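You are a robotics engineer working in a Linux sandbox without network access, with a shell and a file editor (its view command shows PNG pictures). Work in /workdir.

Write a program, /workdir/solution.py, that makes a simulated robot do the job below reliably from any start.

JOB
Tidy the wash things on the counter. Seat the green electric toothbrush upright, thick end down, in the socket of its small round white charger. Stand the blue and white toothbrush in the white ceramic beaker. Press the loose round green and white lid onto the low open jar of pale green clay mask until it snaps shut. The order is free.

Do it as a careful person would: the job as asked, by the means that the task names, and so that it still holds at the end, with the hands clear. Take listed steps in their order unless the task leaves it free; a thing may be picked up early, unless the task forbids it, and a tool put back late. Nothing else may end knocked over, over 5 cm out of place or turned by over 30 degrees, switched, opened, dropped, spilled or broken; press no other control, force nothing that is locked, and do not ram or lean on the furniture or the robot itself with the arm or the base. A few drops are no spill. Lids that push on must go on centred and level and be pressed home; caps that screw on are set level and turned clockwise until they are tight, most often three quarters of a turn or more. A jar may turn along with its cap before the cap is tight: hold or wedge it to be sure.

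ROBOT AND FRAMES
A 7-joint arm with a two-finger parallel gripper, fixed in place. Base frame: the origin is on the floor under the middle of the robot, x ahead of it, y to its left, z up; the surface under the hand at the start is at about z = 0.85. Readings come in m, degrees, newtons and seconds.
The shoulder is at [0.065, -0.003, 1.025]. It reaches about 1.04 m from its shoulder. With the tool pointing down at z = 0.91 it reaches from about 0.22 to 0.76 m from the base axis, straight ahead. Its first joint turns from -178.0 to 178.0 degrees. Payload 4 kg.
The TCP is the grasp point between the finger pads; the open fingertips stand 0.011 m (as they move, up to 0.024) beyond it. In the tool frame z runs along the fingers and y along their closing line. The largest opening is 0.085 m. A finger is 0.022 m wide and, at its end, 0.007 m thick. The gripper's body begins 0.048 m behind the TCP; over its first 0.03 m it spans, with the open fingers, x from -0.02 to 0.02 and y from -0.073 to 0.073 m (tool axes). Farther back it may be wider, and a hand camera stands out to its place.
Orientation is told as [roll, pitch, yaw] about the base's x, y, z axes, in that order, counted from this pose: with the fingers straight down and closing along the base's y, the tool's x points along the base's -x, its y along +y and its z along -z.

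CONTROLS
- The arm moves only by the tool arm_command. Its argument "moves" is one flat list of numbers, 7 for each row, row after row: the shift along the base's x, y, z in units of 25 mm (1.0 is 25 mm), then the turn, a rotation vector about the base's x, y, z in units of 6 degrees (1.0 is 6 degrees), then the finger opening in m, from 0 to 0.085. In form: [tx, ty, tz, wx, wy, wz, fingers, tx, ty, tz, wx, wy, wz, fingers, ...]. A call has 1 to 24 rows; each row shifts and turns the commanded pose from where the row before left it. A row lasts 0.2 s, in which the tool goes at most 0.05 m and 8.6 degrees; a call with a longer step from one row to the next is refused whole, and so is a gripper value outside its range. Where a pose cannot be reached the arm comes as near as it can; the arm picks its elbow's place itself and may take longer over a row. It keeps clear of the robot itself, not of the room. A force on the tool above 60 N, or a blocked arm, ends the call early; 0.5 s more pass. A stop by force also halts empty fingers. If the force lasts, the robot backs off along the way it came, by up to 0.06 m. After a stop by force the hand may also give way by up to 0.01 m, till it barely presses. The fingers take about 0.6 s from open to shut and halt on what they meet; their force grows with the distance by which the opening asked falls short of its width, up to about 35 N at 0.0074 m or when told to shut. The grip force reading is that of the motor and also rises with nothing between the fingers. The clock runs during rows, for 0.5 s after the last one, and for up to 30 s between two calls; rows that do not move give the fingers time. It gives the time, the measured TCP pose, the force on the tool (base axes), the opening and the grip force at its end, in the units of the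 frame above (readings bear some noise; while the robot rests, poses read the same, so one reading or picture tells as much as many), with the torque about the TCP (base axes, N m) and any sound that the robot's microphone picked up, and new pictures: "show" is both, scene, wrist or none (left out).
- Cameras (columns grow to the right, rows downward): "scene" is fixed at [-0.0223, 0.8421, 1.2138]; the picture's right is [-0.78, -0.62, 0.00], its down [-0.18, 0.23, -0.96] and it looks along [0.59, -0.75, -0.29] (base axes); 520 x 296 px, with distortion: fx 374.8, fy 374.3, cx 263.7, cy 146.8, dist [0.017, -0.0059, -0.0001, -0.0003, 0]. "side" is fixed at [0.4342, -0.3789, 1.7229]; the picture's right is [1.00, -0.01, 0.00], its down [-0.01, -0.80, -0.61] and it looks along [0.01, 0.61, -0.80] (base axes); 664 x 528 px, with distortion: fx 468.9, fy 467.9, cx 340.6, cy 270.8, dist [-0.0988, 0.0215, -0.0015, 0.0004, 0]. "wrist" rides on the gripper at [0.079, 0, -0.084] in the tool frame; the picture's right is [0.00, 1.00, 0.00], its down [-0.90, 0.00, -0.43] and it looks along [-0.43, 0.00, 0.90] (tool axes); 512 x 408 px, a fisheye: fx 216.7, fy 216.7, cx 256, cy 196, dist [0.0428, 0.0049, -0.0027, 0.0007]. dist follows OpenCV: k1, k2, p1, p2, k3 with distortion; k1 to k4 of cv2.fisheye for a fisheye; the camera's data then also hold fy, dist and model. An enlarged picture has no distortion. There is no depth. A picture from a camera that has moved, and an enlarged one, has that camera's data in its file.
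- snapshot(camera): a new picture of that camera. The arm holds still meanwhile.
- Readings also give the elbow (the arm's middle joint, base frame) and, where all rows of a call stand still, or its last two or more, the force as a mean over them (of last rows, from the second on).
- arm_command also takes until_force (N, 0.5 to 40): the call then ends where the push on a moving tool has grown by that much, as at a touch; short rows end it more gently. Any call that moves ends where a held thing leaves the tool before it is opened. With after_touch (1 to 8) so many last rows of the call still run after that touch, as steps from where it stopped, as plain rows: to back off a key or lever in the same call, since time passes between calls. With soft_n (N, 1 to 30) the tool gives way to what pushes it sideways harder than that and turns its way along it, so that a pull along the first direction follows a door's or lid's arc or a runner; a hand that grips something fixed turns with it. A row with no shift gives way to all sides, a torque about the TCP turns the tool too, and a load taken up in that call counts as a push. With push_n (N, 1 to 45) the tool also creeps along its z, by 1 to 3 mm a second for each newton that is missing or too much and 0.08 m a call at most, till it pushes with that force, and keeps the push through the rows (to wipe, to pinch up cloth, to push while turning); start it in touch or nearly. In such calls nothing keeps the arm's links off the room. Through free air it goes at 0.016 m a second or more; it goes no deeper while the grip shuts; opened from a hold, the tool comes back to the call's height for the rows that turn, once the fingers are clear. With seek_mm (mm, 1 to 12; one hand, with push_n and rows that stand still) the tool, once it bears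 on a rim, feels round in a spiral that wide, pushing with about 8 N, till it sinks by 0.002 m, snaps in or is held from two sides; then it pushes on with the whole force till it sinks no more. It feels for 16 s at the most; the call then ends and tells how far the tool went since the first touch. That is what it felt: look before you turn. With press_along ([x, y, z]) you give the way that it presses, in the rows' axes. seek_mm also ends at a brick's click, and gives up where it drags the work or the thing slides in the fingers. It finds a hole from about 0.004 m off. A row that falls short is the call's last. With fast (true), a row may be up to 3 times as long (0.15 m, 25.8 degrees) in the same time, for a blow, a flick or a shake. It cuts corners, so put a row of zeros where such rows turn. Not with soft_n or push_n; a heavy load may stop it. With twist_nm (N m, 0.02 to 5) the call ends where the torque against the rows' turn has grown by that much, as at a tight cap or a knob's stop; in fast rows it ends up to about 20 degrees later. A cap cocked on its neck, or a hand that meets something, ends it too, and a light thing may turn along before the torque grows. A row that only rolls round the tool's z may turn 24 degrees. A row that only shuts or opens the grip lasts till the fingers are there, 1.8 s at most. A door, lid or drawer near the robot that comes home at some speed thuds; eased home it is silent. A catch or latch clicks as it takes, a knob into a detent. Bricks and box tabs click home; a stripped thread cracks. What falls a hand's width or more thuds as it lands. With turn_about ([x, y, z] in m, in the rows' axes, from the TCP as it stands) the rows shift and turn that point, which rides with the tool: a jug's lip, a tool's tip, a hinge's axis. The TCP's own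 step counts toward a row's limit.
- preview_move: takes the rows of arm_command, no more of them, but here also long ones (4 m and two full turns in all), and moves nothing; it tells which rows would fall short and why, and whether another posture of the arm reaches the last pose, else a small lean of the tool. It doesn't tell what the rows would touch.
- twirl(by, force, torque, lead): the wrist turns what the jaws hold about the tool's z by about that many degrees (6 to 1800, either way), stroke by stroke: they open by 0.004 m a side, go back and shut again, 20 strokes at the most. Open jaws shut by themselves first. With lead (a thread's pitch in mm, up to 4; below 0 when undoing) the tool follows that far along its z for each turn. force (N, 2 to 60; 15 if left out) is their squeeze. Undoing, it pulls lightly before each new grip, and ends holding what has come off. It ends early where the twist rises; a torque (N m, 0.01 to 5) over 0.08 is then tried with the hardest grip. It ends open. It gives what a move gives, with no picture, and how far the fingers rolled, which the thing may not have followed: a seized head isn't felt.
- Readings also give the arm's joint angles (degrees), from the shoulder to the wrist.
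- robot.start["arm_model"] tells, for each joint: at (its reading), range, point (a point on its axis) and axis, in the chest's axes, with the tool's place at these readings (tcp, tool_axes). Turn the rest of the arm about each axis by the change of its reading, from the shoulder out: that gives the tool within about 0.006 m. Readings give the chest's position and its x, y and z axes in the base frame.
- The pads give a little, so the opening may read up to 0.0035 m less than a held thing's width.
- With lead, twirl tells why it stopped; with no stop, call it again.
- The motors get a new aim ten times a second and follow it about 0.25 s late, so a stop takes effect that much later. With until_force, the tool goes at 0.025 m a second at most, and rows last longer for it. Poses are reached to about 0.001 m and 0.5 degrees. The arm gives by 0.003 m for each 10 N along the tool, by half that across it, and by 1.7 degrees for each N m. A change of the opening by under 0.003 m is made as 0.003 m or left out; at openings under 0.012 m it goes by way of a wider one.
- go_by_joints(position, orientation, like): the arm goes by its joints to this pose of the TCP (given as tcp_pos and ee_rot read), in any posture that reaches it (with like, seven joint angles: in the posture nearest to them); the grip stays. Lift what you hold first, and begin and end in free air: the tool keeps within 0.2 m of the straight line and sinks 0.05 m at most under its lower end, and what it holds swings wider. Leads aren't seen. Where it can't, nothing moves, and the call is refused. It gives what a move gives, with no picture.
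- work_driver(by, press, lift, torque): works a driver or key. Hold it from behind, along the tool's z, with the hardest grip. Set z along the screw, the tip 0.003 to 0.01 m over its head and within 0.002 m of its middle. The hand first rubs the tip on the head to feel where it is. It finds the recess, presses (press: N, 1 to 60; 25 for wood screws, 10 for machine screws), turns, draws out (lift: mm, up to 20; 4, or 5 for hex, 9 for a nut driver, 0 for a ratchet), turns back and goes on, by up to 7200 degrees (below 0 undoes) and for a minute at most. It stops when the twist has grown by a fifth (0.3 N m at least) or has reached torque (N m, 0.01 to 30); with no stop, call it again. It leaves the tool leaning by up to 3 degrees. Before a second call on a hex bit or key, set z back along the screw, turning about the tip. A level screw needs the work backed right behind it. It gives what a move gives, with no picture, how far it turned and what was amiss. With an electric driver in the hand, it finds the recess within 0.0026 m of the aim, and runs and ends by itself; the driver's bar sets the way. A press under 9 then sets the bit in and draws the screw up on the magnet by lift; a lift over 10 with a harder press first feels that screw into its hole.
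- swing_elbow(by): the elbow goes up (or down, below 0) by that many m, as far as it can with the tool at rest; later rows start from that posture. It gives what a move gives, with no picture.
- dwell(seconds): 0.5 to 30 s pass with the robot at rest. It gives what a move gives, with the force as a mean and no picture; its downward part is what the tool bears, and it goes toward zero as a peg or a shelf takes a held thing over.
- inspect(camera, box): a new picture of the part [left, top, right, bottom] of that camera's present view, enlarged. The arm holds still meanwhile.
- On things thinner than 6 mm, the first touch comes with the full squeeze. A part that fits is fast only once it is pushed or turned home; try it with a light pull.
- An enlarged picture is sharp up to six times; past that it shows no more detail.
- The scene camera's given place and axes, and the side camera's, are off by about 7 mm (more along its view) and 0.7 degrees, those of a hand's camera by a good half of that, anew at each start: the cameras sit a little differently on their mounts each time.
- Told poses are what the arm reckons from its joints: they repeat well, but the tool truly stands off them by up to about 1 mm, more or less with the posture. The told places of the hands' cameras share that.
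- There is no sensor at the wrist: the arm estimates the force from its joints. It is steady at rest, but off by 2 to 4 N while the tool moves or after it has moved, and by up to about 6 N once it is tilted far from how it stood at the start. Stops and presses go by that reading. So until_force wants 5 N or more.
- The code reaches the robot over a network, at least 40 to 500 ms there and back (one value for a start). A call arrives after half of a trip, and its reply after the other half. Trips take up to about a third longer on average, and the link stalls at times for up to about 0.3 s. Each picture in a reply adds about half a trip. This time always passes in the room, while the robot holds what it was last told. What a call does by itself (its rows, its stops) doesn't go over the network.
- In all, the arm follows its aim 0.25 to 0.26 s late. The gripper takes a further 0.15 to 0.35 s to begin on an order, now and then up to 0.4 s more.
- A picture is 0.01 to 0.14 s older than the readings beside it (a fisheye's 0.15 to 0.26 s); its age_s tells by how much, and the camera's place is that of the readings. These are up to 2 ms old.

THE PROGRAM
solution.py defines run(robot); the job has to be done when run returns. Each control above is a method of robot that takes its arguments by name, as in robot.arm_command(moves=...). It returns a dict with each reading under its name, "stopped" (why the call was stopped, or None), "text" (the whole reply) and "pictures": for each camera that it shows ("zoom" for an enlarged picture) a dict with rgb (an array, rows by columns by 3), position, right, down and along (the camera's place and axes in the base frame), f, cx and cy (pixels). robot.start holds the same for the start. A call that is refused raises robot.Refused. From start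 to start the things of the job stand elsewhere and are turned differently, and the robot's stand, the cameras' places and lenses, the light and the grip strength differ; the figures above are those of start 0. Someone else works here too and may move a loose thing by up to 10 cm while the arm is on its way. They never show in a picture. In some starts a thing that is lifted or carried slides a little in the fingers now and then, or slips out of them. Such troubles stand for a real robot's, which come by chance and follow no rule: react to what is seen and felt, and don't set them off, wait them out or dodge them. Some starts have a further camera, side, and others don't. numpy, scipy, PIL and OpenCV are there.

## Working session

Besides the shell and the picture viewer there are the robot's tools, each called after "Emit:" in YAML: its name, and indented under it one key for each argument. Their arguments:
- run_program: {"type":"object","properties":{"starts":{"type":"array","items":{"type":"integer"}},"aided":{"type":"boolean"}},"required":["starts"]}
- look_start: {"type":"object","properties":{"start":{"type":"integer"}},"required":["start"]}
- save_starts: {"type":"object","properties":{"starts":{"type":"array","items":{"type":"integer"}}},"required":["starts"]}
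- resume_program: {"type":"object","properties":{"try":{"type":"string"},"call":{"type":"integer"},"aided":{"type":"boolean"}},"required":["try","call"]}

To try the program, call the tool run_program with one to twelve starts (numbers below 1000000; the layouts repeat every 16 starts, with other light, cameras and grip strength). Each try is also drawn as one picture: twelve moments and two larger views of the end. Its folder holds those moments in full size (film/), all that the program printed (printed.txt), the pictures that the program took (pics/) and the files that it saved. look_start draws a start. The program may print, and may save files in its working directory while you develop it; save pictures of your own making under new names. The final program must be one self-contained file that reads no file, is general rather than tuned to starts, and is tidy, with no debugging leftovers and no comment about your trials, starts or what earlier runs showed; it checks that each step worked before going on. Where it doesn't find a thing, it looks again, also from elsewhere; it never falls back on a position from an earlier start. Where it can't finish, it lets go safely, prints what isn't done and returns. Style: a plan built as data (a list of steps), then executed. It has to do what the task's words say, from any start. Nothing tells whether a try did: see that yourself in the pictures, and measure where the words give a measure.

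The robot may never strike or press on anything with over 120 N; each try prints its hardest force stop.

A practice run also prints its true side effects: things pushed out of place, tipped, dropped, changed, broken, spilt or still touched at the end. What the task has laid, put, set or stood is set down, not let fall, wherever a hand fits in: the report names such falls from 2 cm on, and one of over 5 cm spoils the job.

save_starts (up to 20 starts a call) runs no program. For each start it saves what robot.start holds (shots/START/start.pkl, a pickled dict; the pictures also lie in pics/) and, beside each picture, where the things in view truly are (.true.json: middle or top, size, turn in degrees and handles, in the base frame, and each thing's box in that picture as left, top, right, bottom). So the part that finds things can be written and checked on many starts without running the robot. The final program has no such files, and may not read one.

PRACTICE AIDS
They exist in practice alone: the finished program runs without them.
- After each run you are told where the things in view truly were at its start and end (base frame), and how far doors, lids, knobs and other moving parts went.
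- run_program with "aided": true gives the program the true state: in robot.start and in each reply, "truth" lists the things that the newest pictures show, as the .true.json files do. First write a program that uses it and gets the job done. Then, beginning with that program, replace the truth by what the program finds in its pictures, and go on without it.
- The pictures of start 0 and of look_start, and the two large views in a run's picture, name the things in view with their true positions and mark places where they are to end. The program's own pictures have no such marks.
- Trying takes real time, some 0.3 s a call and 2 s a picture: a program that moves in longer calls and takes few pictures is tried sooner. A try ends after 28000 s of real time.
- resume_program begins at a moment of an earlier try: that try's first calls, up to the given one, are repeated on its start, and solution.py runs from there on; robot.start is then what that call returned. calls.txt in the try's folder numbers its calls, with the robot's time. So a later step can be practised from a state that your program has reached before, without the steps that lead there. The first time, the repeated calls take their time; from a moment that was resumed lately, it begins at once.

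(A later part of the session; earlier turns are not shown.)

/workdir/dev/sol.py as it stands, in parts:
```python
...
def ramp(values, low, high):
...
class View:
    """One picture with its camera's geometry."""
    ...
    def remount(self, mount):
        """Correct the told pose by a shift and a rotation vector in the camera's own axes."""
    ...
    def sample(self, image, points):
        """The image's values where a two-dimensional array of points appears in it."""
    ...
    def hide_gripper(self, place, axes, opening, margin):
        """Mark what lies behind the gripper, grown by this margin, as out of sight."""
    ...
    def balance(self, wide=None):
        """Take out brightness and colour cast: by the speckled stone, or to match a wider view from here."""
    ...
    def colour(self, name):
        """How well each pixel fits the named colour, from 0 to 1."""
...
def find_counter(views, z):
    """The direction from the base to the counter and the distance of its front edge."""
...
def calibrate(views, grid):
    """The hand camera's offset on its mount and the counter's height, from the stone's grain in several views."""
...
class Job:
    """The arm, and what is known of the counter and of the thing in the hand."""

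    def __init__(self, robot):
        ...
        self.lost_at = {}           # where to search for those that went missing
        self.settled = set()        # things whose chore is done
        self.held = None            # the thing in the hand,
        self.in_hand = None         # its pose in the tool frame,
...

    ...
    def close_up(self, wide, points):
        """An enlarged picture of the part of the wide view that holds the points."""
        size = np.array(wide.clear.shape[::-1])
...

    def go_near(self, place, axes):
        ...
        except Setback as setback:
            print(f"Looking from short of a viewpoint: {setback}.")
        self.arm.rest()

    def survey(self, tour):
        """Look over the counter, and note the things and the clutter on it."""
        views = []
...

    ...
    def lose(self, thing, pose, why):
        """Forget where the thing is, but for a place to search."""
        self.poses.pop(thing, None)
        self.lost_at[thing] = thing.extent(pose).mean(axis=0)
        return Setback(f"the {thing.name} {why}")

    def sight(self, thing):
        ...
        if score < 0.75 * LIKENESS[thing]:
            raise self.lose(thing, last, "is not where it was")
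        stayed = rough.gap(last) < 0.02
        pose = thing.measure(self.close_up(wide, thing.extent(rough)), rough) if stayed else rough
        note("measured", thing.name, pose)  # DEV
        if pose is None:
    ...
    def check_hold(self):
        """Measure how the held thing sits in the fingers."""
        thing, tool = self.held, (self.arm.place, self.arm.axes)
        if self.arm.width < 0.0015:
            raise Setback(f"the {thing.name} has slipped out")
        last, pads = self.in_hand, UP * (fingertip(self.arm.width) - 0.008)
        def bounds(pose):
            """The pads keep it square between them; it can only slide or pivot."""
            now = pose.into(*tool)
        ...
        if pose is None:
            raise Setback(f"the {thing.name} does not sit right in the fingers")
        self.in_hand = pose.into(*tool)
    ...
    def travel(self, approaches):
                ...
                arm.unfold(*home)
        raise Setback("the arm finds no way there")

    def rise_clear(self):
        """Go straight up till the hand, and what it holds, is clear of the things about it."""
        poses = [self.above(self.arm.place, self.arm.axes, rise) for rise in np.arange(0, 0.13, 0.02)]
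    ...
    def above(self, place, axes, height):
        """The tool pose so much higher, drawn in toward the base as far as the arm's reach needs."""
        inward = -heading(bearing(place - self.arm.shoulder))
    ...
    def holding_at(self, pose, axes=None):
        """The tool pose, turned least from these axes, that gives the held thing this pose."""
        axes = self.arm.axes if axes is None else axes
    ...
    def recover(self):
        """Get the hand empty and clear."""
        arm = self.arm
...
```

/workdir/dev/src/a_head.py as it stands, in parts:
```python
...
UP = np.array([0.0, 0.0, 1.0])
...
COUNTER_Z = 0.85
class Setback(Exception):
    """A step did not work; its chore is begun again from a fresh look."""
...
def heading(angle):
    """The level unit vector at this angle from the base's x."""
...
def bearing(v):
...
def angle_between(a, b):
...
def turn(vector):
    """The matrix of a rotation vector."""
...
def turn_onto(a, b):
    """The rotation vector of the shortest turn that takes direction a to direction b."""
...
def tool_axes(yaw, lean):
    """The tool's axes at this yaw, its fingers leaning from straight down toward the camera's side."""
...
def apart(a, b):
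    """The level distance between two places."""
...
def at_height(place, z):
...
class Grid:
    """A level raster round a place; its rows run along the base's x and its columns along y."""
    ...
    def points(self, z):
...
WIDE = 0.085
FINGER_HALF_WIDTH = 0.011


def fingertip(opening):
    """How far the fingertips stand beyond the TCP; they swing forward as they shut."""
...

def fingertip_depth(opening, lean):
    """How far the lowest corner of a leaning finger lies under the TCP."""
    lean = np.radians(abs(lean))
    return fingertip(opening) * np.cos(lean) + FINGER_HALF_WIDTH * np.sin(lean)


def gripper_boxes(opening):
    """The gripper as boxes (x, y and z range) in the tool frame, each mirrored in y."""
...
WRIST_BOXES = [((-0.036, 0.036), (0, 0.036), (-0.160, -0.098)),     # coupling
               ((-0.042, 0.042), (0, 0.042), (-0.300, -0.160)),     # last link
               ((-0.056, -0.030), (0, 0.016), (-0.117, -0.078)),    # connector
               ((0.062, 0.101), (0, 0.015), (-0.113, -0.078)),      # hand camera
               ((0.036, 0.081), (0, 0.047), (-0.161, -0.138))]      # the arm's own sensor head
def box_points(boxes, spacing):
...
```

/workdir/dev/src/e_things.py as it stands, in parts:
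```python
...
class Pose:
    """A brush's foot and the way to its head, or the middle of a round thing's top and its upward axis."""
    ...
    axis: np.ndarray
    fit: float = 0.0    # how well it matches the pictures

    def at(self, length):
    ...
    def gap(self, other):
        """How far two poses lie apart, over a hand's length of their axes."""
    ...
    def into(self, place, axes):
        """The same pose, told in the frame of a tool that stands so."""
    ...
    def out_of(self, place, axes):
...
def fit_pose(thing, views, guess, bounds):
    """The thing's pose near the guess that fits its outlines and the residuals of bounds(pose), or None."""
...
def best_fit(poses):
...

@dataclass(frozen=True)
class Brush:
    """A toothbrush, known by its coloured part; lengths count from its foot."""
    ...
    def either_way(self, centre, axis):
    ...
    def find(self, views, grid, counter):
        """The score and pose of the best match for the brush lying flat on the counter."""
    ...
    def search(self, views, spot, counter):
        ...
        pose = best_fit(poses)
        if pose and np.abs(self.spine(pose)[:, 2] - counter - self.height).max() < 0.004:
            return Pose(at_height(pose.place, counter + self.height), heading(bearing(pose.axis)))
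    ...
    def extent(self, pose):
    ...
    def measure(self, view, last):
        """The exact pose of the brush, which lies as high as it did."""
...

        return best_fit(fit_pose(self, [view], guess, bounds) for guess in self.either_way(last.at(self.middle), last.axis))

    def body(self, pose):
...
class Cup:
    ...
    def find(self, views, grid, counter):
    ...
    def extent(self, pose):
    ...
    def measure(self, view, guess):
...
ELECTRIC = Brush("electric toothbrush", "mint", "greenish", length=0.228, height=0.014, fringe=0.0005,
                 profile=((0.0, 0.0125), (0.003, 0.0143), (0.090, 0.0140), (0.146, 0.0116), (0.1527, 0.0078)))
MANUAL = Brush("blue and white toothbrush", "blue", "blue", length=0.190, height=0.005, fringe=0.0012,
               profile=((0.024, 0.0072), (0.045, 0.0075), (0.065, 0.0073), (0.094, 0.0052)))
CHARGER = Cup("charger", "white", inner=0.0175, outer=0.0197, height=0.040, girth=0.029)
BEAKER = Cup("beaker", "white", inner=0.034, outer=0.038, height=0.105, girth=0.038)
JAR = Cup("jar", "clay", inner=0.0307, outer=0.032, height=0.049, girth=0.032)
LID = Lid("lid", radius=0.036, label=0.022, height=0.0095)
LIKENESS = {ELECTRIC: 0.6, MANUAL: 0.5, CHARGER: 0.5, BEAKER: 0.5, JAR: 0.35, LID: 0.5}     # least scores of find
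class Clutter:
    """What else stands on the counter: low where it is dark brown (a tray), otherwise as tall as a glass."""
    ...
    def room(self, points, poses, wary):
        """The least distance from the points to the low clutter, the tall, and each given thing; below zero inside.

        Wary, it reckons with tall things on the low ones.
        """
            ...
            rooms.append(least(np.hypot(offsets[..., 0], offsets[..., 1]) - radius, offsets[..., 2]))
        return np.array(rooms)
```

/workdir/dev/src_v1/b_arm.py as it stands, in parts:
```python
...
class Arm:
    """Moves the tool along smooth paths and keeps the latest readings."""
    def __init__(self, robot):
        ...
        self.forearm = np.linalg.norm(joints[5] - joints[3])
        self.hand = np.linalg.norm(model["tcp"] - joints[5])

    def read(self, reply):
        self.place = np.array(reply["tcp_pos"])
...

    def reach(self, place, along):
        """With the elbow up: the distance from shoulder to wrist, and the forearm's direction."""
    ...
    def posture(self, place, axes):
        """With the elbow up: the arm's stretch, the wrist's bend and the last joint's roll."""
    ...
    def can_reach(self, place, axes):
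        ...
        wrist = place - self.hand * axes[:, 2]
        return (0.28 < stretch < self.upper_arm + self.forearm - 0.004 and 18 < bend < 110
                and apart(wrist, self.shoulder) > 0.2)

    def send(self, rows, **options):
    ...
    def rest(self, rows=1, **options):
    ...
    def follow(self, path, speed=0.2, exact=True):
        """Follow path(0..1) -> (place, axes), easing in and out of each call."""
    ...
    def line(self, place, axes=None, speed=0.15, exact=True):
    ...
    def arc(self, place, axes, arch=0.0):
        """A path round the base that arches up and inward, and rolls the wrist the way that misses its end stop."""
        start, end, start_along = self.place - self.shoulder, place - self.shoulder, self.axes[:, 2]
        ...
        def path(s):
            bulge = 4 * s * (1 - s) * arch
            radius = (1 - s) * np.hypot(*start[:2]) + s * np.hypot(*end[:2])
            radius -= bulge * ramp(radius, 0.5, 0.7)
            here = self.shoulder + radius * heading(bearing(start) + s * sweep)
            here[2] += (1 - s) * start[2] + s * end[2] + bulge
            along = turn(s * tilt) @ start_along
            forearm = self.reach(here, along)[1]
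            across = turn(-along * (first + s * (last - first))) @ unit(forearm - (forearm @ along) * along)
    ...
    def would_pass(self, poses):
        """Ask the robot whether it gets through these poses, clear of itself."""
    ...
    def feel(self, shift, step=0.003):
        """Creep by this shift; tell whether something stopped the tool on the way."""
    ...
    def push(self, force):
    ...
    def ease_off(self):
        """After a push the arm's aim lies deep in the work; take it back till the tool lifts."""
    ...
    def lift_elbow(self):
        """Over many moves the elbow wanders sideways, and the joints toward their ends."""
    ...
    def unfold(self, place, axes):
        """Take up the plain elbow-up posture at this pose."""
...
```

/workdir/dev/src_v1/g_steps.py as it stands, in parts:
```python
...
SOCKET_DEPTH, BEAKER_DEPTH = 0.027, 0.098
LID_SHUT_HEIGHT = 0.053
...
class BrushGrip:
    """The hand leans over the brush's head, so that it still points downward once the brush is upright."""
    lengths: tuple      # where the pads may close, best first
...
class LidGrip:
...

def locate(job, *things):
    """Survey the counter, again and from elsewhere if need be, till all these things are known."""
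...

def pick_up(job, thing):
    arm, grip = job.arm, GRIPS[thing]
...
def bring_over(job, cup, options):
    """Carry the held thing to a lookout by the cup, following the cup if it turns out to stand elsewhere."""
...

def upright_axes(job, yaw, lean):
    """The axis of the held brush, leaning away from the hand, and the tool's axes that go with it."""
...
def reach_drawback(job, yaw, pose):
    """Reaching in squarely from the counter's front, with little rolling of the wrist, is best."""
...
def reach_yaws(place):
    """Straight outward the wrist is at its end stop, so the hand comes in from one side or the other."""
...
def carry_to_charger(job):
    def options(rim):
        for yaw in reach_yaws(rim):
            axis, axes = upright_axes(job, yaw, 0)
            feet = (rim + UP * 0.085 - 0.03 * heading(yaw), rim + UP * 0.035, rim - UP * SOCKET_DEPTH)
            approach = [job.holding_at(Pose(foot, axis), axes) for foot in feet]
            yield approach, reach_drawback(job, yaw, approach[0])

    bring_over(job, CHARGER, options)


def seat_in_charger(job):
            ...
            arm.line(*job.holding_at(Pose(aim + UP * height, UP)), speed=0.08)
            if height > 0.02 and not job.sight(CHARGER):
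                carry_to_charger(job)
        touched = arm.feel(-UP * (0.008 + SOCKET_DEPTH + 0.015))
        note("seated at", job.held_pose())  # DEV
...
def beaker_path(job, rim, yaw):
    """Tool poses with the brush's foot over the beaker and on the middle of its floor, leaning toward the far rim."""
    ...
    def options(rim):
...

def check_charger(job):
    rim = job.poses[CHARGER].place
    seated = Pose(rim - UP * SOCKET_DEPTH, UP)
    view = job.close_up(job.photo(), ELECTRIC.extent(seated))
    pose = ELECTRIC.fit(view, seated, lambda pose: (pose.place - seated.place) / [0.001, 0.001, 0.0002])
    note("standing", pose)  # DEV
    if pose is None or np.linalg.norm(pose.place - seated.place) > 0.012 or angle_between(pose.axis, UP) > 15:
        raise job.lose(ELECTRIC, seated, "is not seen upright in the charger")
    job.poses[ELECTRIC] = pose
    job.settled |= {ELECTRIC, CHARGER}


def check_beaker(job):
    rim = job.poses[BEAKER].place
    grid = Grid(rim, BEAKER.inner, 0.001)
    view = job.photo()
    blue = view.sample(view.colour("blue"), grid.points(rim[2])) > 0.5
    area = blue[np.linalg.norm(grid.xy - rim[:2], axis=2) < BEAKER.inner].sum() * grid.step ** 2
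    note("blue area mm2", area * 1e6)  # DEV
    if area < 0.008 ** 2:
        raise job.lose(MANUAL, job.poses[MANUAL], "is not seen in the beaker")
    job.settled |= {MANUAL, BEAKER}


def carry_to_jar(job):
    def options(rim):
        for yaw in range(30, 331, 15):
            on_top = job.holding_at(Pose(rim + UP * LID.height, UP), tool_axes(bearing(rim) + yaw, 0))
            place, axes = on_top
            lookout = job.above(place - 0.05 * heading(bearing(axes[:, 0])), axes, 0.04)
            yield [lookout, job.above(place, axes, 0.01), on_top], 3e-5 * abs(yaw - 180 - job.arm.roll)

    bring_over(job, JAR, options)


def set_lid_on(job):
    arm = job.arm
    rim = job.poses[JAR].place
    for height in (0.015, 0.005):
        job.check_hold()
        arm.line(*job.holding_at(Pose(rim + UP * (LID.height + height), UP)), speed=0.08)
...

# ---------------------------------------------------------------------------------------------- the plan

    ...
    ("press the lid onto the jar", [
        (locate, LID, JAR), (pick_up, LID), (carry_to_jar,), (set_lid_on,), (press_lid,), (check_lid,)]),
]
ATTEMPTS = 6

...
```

```bash
cd /workdir/dev; python - <<'E'
import re
p='src/b_arm.py'; s=open(p).read()
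s=s.replace("""        self.hand = np.linalg.norm(model["tcp"] - joints[5])
""","""        self.hand = np.linalg.norm(model["tcp"] - joints[5])
        self.longest = self.upper_arm + self.forearm - 0.004
""")
s=s.replace("""        return (0.28 < stretch < self.upper_arm + self.forearm - 0.004 and 18 < bend < 110
                and apart(wrist, self.shoulder) > 0.2)
""","""        return 0.28 < stretch < self.longest and 18 < bend < 110 and apart(wrist, self.shoulder) > 0.2

    def drawn_in(self, place, along):
        \"\"\"The place, moved toward the base as far as the arm's length needs.\"\"\"
        span = place - self.hand * along - self.shoulder
        excess = np.hypot(*span[:2]) - np.sqrt(self.longest ** 2 - span[2] ** 2)
        return place - max(excess, 0) * heading(bearing(span))
""")
s=s.replace("""            radius -= bulge * ramp(radius, 0.5, 0.7)
""","")
s=s.replace("""            bulge = 4 * s * (1 - s) * arch
""","")
s=s.replace("s * end[2] + bulge\n            along = turn(s * tilt) @ start_along\n","s * end[2] + 4 * s * (1 - s) * arch\n            along = turn(s * tilt) @ start_along\n            here = self.drawn_in(here, along)\n")
s=s.replace("that arches up and inward, and rolls","that arches upward, and rolls")
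open(p,'w').write(s)

p='src/a_head.py'; s=open(p).read()
s=s.replace('''def fingertip_depth(opening, lean):
    """How far the lowest corner of a leaning finger lies under the TCP."""
    lean = np.radians(abs(lean))
    return fingertip(opening) * np.cos(lean) + FINGER_HALF_WIDTH * np.sin(lean)


''','').replace("FINGER_HALF_WIDTH = 0.011\n","")
open(p,'w').write(s)

p='src/e_things.py'; s=open(p).read()
s=s.replace("""        return best_fit(fit_pose(self, [view], guess, bounds) for guess in self.either_way(last.at(self.middle), last.axis))
""","""        same, other = (fit_pose(self, [view], guess, bounds) for guess in self.either_way(last.at(self.middle), last.axis))
        return same if same and (not other or same.fit > other.fit - 0.08) else other
""")
s=s.replace("- counter - self.height).max() < 0.004","- counter - self.height).max() < 0.007")
open(p,'w').write(s)
E
cat > src/f_job.py <<'E'

# ------------------------------------------------------------------------------------------------ the grips

MAKESHIFT = 0.03    # the drawback of a grip that serves only to lay a thing down in a better place


@dataclass(frozen=True)
class Grip:
    widths: tuple       # the least and the most that the fingers read when they have the thing
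    opening: float
    gap: float          # between fingertips and counter
    probe: float        # how much lower the fingertips first feel for the counter

    def off_counter(self, place, axes, counter):
        """The tool pose, raised till the fingertips clear the counter."""
        tips = box_points([gripper_boxes(width)[0] for width in (self.widths[0], self.opening)], 1.0)
        return at_height(place, max(place[2], counter + self.gap - (tips @ axes[2]).min())), axes


@dataclass(frozen=True)
class BrushGrip(Grip):
    """The hand leans over the brush's head, so that it still points downward once the brush is upright."""
    lengths: tuple      # where the pads may close, best first
    leans: tuple        # best first
    handle: float       # a length for makeshift grips

    def choices(self, pose):
        """Each as (length, lean, roll about the brush, turn of the hand), with its drawback."""
        proper = [((length, lean, 0), 0.004 * self.lengths.index(length) + 0.002 * self.leans.index(lean))
                  for length in self.lengths for lean in self.leans]
        makeshift = [((length, lean, spin), MAKESHIFT + 1e-4 * lean + 5e-5 * spin + 0.1 * (self.lengths[0] - length))
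                     for length in (self.lengths[0], self.handle) for lean in (0, 15, 30, 45) for spin in (0, 180)]
        rolls = range(-180, 180, 20) if abs(pose.axis[2]) > 0.7 else range(-24, 25, 8)
        return [((length, lean, roll, spin), drawback)
                for (length, lean, spin), drawback in proper + makeshift for roll in rolls]

    def tool_pose(self, pose, choice, counter):
        length, lean, roll, spin = choice
        level = heading(bearing(pose.axis) + 90)
        axes = np.column_stack([-pose.axis, level, np.cross(level, pose.axis)])
        axes = axes @ turn([roll, 0, 0]) @ turn([0, 0, spin]) @ turn([0, lean, 0])
        return self.off_counter(pose.at(length) - 0.014 * axes[:, 2], axes, counter)

    def serves(self, choice):
        length, lean, _, spin = choice
        return length in self.lengths and lean >= min(self.leans) and not spin

    def laying_axes(self, in_hand, yaw):
        lean = np.degrees(np.arctan(in_hand.axis[2] / in_hand.axis[0]))
        return tool_axes(yaw, lean)


@dataclass(frozen=True)
class LidGrip(Grip):
    """The pads close on the lid's rim. Upside down, it is taken with a low hand and stood on edge, to tip over."""
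    low_lean, tipping_lean = 60, -50

    def choices(self, pose):
        """Each as (yaw from straight outward, lean), with its drawback."""
        plain = [((yaw, lean), abs(yaw - 180) * 2e-5 + 0.0008 * abs(lean))
                 for yaw in range(30, 331, 15) for lean in range(-30, 31, 10)]
        if pose.axis[2] > 0:
            return plain
        return ([((yaw, self.low_lean), abs(yaw - 180) * 2e-5) for yaw in range(60, 301, 15)]
                + [(choice, drawback + MAKESHIFT) for choice, drawback in plain])

    def tool_pose(self, pose, choice, counter):
        yaw, lean = choice
        axes = turn(turn_onto(UP, pose.axis * np.sign(pose.axis[2]))) @ tool_axes(bearing(pose.place) + yaw, lean)
        return self.off_counter(pose.at(LID.middle) - 0.012 * np.cos(np.radians(lean)) * axes[:, 2], axes, counter)

    def laying_axes(self, in_hand, yaw):
        lean = -np.degrees(np.arctan(in_hand.axis[0] / in_hand.axis[2]))
        return tool_axes(yaw, self.tipping_lean if lean > self.low_lean - 10 else lean)


GRIPS = {
    ELECTRIC: BrushGrip(widths=(0.020, 0.031), opening=0.048, gap=0.003, probe=0.0,
                        lengths=(0.131,), leans=(45, 38, 30), handle=0.06),
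    MANUAL: BrushGrip(widths=(0.003, 0.018), opening=0.026, gap=0.001, probe=0.010,
                      lengths=(0.130, 0.122), leans=(27, 20), handle=0.06),
    LID: LidGrip(widths=(0.067, 0.077), opening=WIDE, gap=0.001, probe=0.0)}


# ------------------------------------------------------------------------------------- seeing and moving

# Viewpoints: depth behind the counter's edge, way to the left along it, height over it, gaze to the left, lean.
TOURS = ([(0.10, -0.10, 0.27, 75, 15), (0.16, 0.00, 0.27, 10, 25), (0.34, -0.05, 0.29, 5, 35),
          (0.34, -0.30, 0.29, 10, 35), (0.14, -0.50, 0.25, -60, 20), (0.14, -0.40, 0.25, 60, 10),
          (0.14, -0.20, 0.25, -90, 15)],
         [(0.22, -0.15, 0.31, -40, 20), (0.20, -0.42, 0.31, -110, 10), (0.28, -0.45, 0.31, -10, 30),
          (0.42, -0.18, 0.32, -10, 35), (0.36, 0.10, 0.32, 10, 30), (0.18, 0.15, 0.31, 60, 15)])
# Viewpoints round a spot, as seen from the base: way outward and way to the left.
SEARCH = ((-0.05, 0.17), (0.02, 0.0), (-0.05, -0.17), (-0.18, 0.0))
ELBOW_ROOM = 0.025      # clearance beyond which more is no better


@dataclass
class Approach:
    """Tool poses to pass through; the drawback weighs like so much lack of room."""
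    poses: list
    drawback: float = 0.0
    choice: tuple = ()


class Job:
    """The arm, and what is known of the counter and of the thing in the hand."""

    def __init__(self, robot):
        self.robot, self.arm = robot, Arm(robot)
        self.mount, self.counter = None, COUNTER_Z
        self.clutter = None
        self.poses = {}             # where things were last seen
        self.ever_seen = set()
        self.lost_at = {}           # where to search for those that went missing
        self.settled = set()        # things whose chore is done
        self.failed_grips = []
        self.held = None            # the thing in the hand,
        self.in_hand = None         # and its pose in the tool frame
        pictures = robot.start["pictures"]
        views = {camera: View(pictures[camera]) for camera in ("wrist", "scene")}
        views["wrist"].hide_gripper(self.arm.place, self.arm.axes, self.arm.width, 0.004)
        self.inward, self.edge = find_counter(views.values(), self.counter)

    def on_counter(self, depth, left, height):
        return (heading(self.inward) * (self.edge + depth) + heading(self.inward + 90) * left
                + UP * (self.counter + height))

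    def depth(self, points):
        return points @ heading(self.inward) - self.edge

    def develop(self, picture, wide=None):
        view = View(picture)
        if self.mount is not None:
            view.remount(self.mount)
        view.hide_gripper(self.arm.place, self.arm.axes, self.arm.width, 0.001 if wide else 0.004)
        view.balance(wide)
        return view

    def photo(self):
        return self.develop(self.robot.snapshot(camera="wrist")["pictures"]["wrist"])

    def close_up(self, wide, points):
        """An enlarged picture of the part of the wide view that holds the points."""
        size = np.array(wide.clear.shape[::-1])
        pixels = wide.pixels(points)
        low = np.clip(pixels.min(axis=0), [56, 0], size - [96, 40])
        high = np.clip(pixels.max(axis=0), low + 40, size - [56, 0])
        reply = self.robot.inspect(camera="wrist", box=[int(value) for value in (*low, *high)])
        return self.develop(reply["pictures"]["zoom"], wide)

    def photo_from(self, place, axes):
        """A picture from this viewpoint; one from short of it will do as well."""
        try:
            if self.clutter:
                self.travel([Approach([self.above(place, axes, 0)])])
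            elif self.arm.unfolded:
                self.arm.follow(self.arm.arc(place, axes))
            else:
                self.arm.unfold(place, axes)
        except Setback as setback:
            print(f"Looking from short of a viewpoint: {setback}.")
        self.arm.rest()
        return self.photo()

    def survey(self, tour):
        """Look over the counter, and note the things and the clutter on it."""
        views = [self.photo_from(self.on_counter(depth, left, height), tool_axes(self.inward + gaze + 180, lean))
                 for depth, left, height, gaze, lean in tour]
        middle = self.on_counter(0.33, np.mean([viewpoint[1] for viewpoint in tour]), 0)
        if self.mount is None:
            self.mount, self.counter = calibrate(views, Grid(middle, 0.5, 0.0015))
            self.inward, self.edge = find_counter(views, self.counter)
        grid = Grid(middle, 0.65, 0.0025)
        for thing in LIKENESS:
            if thing not in self.poses:
                score, pose = thing.find(views, grid, self.counter)
                note("survey", thing.name, round(float(score), 2), pose)  # DEV
                if score < LIKENESS[thing]:
                    pose = thing.search(views, self.lost_at.get(thing, middle), self.counter)
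                if pose:
                    self.poses[thing] = pose
        if self.clutter is None or set(self.poses) - self.ever_seen:
            self.clutter = Clutter(views, grid, self.counter, self.depth(grid.points(0)) > 0.06, self.poses)
        self.ever_seen |= set(self.poses)

    def search(self, thing):
        """Look for the thing from several sides of the place where it was lost."""
        spot, views = self.lost_at[thing], []
        for outward, left in SEARCH:
            radius = np.clip(np.hypot(*spot[:2]), 0.4, 0.68) + outward
            place = max(radius, 0.34) * heading(bearing(spot)) + left * heading(bearing(spot) + 90)
            far = ramp(radius, 0.38, 0.62)
            views.append(self.photo_from(at_height(place, self.counter + 0.17 + 0.1 * far),
                                         tool_axes(bearing(spot) + 180, 5 + 30 * far)))
        pose = thing.search(views, spot, self.counter)
        note("search", thing.name, pose)  # DEV
        if pose:
            self.poses[thing] = pose

    def lose(self, thing, why):
        """Forget where the thing is, but for a place to search."""
        self.lost_at[thing] = thing.extent(self.poses.pop(thing)).mean(axis=0)
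        return Setback(f"the {thing.name} {why}")

    def sight(self, thing):
        """Measure the thing anew, unless the hand hides it from here."""
        last, wide = self.poses[thing], self.photo()
        if wide.sample(wide.clear, thing.extent(last)[None]).mean() < 0.4:
            note("hidden", thing.name)  # DEV
            return
        pose = thing.measure(self.close_up(wide, thing.extent(last)), last)
        note("measured", thing.name, pose)  # DEV
        if pose is None:
            raise self.lose(thing, "is not where it was")
        self.poses[thing] = pose
        if pose.gap(last) > 0.02:
            raise Setback(f"the {thing.name} lies otherwise than it did")

    def check_hold(self):
        """Measure how the held thing sits in the fingers."""
        thing, tool = self.held, (self.arm.place, self.arm.axes)
        if self.arm.width < 0.0015:
            raise Setback(f"the {thing.name} has slipped out")
        last, pads = self.in_hand, UP * (fingertip(self.arm.width) - 0.008)

        def bounds(pose):
            """The pads keep it square between them; it can only slide or pivot."""
            now = pose.into(*tool)
            strayed = np.cross(pads - now.place, now.axis) - np.cross(pads - last.place, last.axis)
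            return np.r_[now.axis[1] / 0.03, strayed / thing.play, (now.axis - last.axis) / 0.15]

        guess = self.held_pose()
        pose = fit_pose(thing, [self.close_up(self.photo(), thing.extent(guess))], guess, bounds)
        if pose is None:
            raise Setback(f"the {thing.name} does not sit right in the fingers")
        self.in_hand = pose.into(*tool)
        note("held", thing.name, self.in_hand, "middle", pose.at(getattr(thing, "length", -0.0095) / 2), pose.axis)  # DEV

    def crowding(self, poses, opening=None, but=(), wary=False):
        """How much room the hand, and what it holds, lacks at each of these tool poses."""
        boxes = gripper_boxes(opening or self.arm.width)
        parts = [box_points(boxes[:3], 0.012), box_points(boxes[3:] + WRIST_BOXES, 0.018)]
        if self.held:
            parts.append(self.held.body(self.in_hand))
        things = {thing: pose for thing, pose in self.poses.items() if thing not in but}
        rooms = np.array([[self.clutter.room(place + part @ axes.T, things, wary) for part in parts]
                          for place, axes in poses])
        return (np.maximum(ELBOW_ROOM - rooms, 0) + 4 * np.maximum(0.004 - rooms, 0)).sum(axis=(1, 2))

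    def travel(self, approaches, opening=None, but=()):
        """Go to the first pose of the roomiest approach that the arm gets through, and return that approach."""
        arm, shares = self.arm, np.linspace(0, 1, 19)[1:]
        within = [approach for approach in approaches if all(arm.can_reach(*pose) for pose in approach.poses)]
        rated = [(self.crowding(approach.poses, opening, but).max(), approach)
                 for approach in sorted(within, key=lambda approach: approach.drawback)[:120]]
        rated.sort(key=lambda entry: entry[0] + entry[1].drawback)
        note("rated", len(within), [(round(float(c), 3), round(float(a.drawback), 3), a.choice) for c, a in rated[:3]])  # DEV
        best = [approach for crowding, approach in rated if crowding < 0.25][:12]
        self.rise_clear()
        arm.lift_elbow()
        for last_try in (False, True):
            for approach in best:
                def cost(arch):
                    return self.crowding(map(arm.arc(*approach.poses[0], arch), shares), wary=True).sum() + 0.3 * arch

                arch = min((0.0, 0.02, 0.04, 0.07, 0.10, 0.15), key=cost)
                path = arm.arc(*approach.poses[0], arch)
                if arm.would_pass([*map(path, shares), *approach.poses[1:]]):
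                    note("travel", approach.choice, "arch", arch, (self.crowding(map(path, shares), wary=True) * 1000).astype(int))  # DEV
                    arm.follow(path)
                    return approach
            if best and not last_try:
                home = at_height(arm.shoulder + 0.42 * heading(self.inward), self.counter + 0.27)
                arm.line(at_height(arm.place - 0.3 * (arm.place - home), home[2]), exact=False)
                arm.unfold(home, tool_axes(self.inward + 180, 0))
        raise Setback("the arm finds no way there")

    def rise_clear(self):
        """Go straight up till the hand, and what it holds, is clear of the things about it."""
        rises = np.arange(0, 0.15, 0.02)
        poses = [self.above(self.arm.place, self.arm.axes, rise) for rise in rises]
        clear = (self.crowding(poses, wary=True) + 0.2 * rises).argmin()
        if clear:
            self.arm.line(*poses[clear], exact=False)

    def above(self, place, axes, height):
        """The tool pose so much higher, drawn in toward the base as far as the arm's reach needs."""
        inward = -heading(bearing(place - self.arm.shoulder))
        places = [place + UP * height + inward * pull for pull in np.arange(0, 0.1, 0.005)]
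        return next((higher for higher in places if self.arm.can_reach(higher, axes)), places[0]), axes

    def holding_at(self, pose, axes=None):
        """The tool pose, turned least from these axes, that gives the held thing this pose."""
        axes = self.arm.axes if axes is None else axes
        axes = turn(turn_onto(axes @ self.in_hand.axis, pose.axis)) @ axes
        return pose.place - axes @ self.in_hand.place, axes

    def held_pose(self):
        return self.in_hand.out_of(self.arm.place, self.arm.axes)

    def let_go(self, gap):
        self.poses[self.held] = self.held_pose()
        self.held = None
        self.arm.grip(min(self.arm.width + gap, WIDE))

    def lay_down(self):
        """Lay the held thing on a free place, along the counter's edge and in easy reach."""
        arm, thing, approaches = self.arm, self.held, []
        for side in (90, -90):
            axes = GRIPS[thing].laying_axes(self.in_hand, self.inward + side)
            body = thing.body(self.in_hand) @ axes.T
            for depth, left in itertools.product((0.11, 0.15, 0.19), np.arange(-0.5, 0.25, 0.04)):
                place = self.on_counter(depth, left, 0) - at_height(body.mean(axis=0), body[:, 2].min())
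                drawback = (0.05 * abs(apart(place, arm.shoulder) - 0.45) + 0.02 * apart(place, arm.place)
                            + 3e-5 * abs(arm.posture(place, axes)[2] - arm.roll))
                approaches.append(Approach([(place + UP * 0.04, axes), (place, axes)], drawback))
        self.travel(approaches)
        arm.feel(-UP * 0.045)
        self.let_go(0.02)

    def recover(self):
        """Get the hand empty and clear."""
        arm, thing = self.arm, self.held
        arm.rest()
        if thing:
            self.let_go(0.02) if arm.width < 0.0015 else self.lay_down()
            self.lose(thing, "has left the hand")
        rise = min(self.counter + 0.17 - arm.place[2], 0.12)
        if rise > 0.005:
            arm.line(*self.above(arm.place, arm.axes, rise), exact=False)
        arm.grip(WIDE)

E
python - <<'E'
p='/workdir/dev/src/g_steps.py'; s=open(p).read()
a=s.index('@dataclass(frozen=True)\nclass BrushGrip'); b=s.index('def locate')
s=s[:a]+s[b:]
a=s.index('def pick_up'); b=s.index('def upright_axes')
s=s[:a]+'''def ways_to_grip(job, thing):
    grip, pose = GRIPS[thing], job.poses[thing]
    for choice, drawback in grip.choices(pose):
        place, axes = grip.tool_pose(pose, choice, job.counter)
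        if axes[2, 2] < -0.4 and job.arm.can_reach(place, axes):
            askew = abs(angle_between(axes[:, 1], UP) - 90)
            drawback += 0.003 * askew + 0.015 * job.failed_grips.count((thing, choice))
            yield Approach([job.above(place, axes, 0.10), job.above(place, axes, 0.035), (place, axes)], drawback, choice)


def pick_up(job, thing):
    arm, grip = job.arm, GRIPS[thing]
    choice = job.travel(ways_to_grip(job, thing), grip.opening, but=[thing]).choice
    arm.opening = grip.opening
    for height in (0.035, 0.02):
        job.sight(thing)
        place, axes = grip.tool_pose(job.poses[thing], choice, job.counter)
        arm.line(*job.above(place, axes, height))
    job.failed_grips.append((thing, choice))
    if arm.feel(place - UP * grip.probe - arm.place):
        note("touched", arm.place[2] - place[2])  # DEV
        if arm.place[2] > place[2] + 0.008:
            raise job.lose(thing, "cannot be got between the fingers")
        place = at_height(place, arm.place[2] + 0.0012)
    if grip.probe or arm.place[2] < place[2] - 0.001:
        arm.line(place, axes)
    arm.grip(0.0)
    if not grip.widths[0] < arm.width < grip.widths[1]:
        arm.grip(grip.opening)
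        raise job.lose(thing, "is not between the fingers")
    job.failed_grips.pop()
    lay = job.poses.pop(thing)
    job.held, job.in_hand = thing, lay.into(arm.place, arm.axes)
    note("grasped", job.in_hand)  # DEV
    arm.line(*job.above(arm.place, arm.axes, 0.035), speed=0.1)
    if not grip.serves(lay, choice):
        raise Setback(f"the {thing.name} has to be laid down and gripped anew")
    job.check_hold()


'''+s[b:]
s=s.replace('''    def options(rim):
        for yaw in reach_yaws(rim):
            axis, axes = upright_axes(job, yaw, 0)
            feet = (rim + UP * 0.085 - 0.03 * heading(yaw), rim + UP * 0.035, rim - UP * SOCKET_DEPTH)
            approach = [job.holding_at(Pose(foot, axis), axes) for foot in feet]
            yield approach, reach_drawback(job, yaw, approach[0])

    bring_over(job, CHARGER, options)
''','''    rim, approaches = job.poses[CHARGER].place, []
    for yaw in reach_yaws(rim):
        axis, axes = upright_axes(job, yaw, 0)
        feet = (rim + UP * 0.085 - 0.03 * heading(yaw), rim + UP * 0.035, rim - UP * SOCKET_DEPTH)
        poses = [job.holding_at(Pose(foot, axis), axes) for foot in feet]
        approaches.append(Approach(poses, reach_drawback(job, yaw, poses[0])))
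    job.travel(approaches, but=[CHARGER])
    job.sight(CHARGER)
''')
s=s.replace('''            if height > 0.02 and not job.sight(CHARGER):
                carry_to_charger(job)
''','''            if height > 0.02:
                job.sight(CHARGER)
''')
s=s.replace('''    def options(rim):
        for yaw in reach_yaws(rim):
            path = beaker_path(job, rim, yaw)
            lookout = path[0][0] - 0.06 * heading(yaw) + UP * 0.01, path[0][1]
            yield [lookout, *path], reach_drawback(job, yaw, lookout)

    bring_over(job, BEAKER, options)
''','''    rim, approaches = job.poses[BEAKER].place, []
    for yaw in reach_yaws(rim):
        over, down = beaker_path(job, rim, yaw)
        lookout = over[0] - 0.06 * heading(yaw) + UP * 0.01, over[1]
        approaches.append(Approach([lookout, over, down], reach_drawback(job, yaw, lookout)))
    job.travel(approaches, but=[BEAKER])
    job.sight(BEAKER)
''')
a=s.index('def check_charger'); b=s.index('# ---------------------------------------------------------------------------------------------- the plan')
s=s[:a]+'''def check_charger(job):
    seated = Pose(job.poses[CHARGER].place - UP * SOCKET_DEPTH, UP)
    view = job.close_up(job.photo(), ELECTRIC.extent(seated))
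    pose = fit_pose(ELECTRIC, [view], seated, lambda pose: (pose.place - seated.place) / [0.001, 0.001, 0.0002])
    note("standing", pose)  # DEV
    if pose is None or np.linalg.norm(pose.place - seated.place) > 0.012 or angle_between(pose.axis, UP) > 15:
        raise job.lose(ELECTRIC, "is not seen upright in the charger")
    job.poses[ELECTRIC] = pose


def check_beaker(job):
    rim = job.poses[BEAKER].place
    grid = Grid(rim, BEAKER.inner, 0.001)
    view = job.photo()
    blue = view.sample(view.colour("blue"), grid.points(rim[2])) > 0.5
    area = blue[np.linalg.norm(grid.xy - rim[:2], axis=2) < BEAKER.inner].sum() * grid.step ** 2
    note("blue area mm2", area * 1e6)  # DEV
    if area < 0.008 ** 2:
        raise job.lose(MANUAL, "is not seen in the beaker")


def carry_to_jar(job):
    rim, approaches = job.poses[JAR].place, []
    for yaw in range(30, 331, 15):
        place, axes = job.holding_at(Pose(rim + UP * LID.height, UP), tool_axes(bearing(rim) + yaw, 0))
        lookout = job.above(place - 0.07 * heading(bearing(axes[:, 0])), axes, 0.025)
        drawback = (3e-5 * abs(yaw - 180 - job.arm.roll) + 0.03 * apart(lookout[0], job.arm.place)
                    + 0.3 * max(0.1 - job.depth(lookout[0]), 0))
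        approaches.append(Approach([lookout, job.above(place, axes, 0.01), (place, axes)], drawback))
    job.travel(approaches, but=[JAR])
    job.sight(JAR)


def set_lid_on(job):
    arm = job.arm
    rim = job.poses[JAR].place
    for height in (0.015, 0.005):
        job.check_hold()
        arm.line(*job.holding_at(Pose(rim + UP * (LID.height + height), UP)), speed=0.08)
    arm.sounds.clear()
    if not arm.feel(-UP * 0.024, step=0.0015):
        raise Setback("the lid did not meet the jar")
    note("lid on at", job.held_pose())  # DEV
    job.let_go(0.02)
    arm.line(*job.above(arm.place, arm.axes, 0.035), speed=0.08)


def check_lid(job):
    """The lid has to lie centred and level on the jar."""
    shut = Pose(at_height(job.poses[JAR].place, job.counter + LID_SHUT_HEIGHT), UP)
    pose = fit_pose(LID, [job.close_up(job.photo(), LID.extent(shut))], shut, lambda pose: pose.axis[:2] / 0.3)
    note("lid on jar", pose, shut.place)  # DEV
    if pose is None or np.linalg.norm(pose.place - shut.place) > 0.004 or angle_between(pose.axis, UP) > 4:
        job.lose(JAR, "may have been pushed")
        raise job.lose(LID, "does not lie squarely on the jar")
    job.poses[LID] = pose


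def press_lid(job):
    arm = job.arm
    arm.grip(0.0)
    arm.line(job.poses[LID].place + UP * 0.004 - fingertip(0) * arm.axes[:, 2], speed=0.08)
    arm.feel(-UP * 0.014, step=0.0015)
    for force in (20, 32, 45):
        arm.push(force)
        if arm.has_heard("snap"):
            break
    arm.ease_off()
    arm.opening = WIDE
    arm.line(*job.above(arm.place, arm.axes, 0.02))
    if not arm.has_heard("snap"):
        raise Setback("the lid has not snapped shut")


'''+s[b:]
s=s.replace("(set_lid_on,), (press_lid,), (check_lid,)]","(set_lid_on,), (check_lid,), (press_lid,),\n        (check_lid,)]").replace("ATTEMPTS = 6","ATTEMPTS = 10")
open(p,'w').write(s)

p='/workdir/dev/src/f_job.py'; s=open(p).read()
s=s.replace("    def serves(self, choice):\n","    def serves(self, pose, choice):\n")
s=s.replace("""    def laying_axes(self, in_hand, yaw):
        lean = -np""","""    def serves(self, pose, choice):
        return pose.axis[2] > 0

    def laying_axes(self, in_hand, yaw):
        lean = -np""")
s=s.replace("        self.settled = set()        # things whose chore is done\n","")
open(p,'w').write(s)

p='/workdir/dev/src/b_arm.py'; s=open(p).read()
s=s.replace("""    def reach(self, place, along):""","""    def has_heard(self, word):
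        return any(word in sound for sound in self.sounds)

    def reach(self, place, along):""")
open(p,'w').write(s)

p='/workdir/dev/src/e_things.py'; s=open(p).read()
s=s.replace("Wary, it reckons with tall things on the low ones.","Wary, it keeps off the counter too, and reckons with tall things on the low ones.")
s=s.replace("        return np.array(rooms)\n","        return np.array(rooms + [heights.min()] * wary)\n")
open(p,'w').write(s)
E
./build.sh dev/wrap.py; python -c "import sol"
```

```text
(no output)
```

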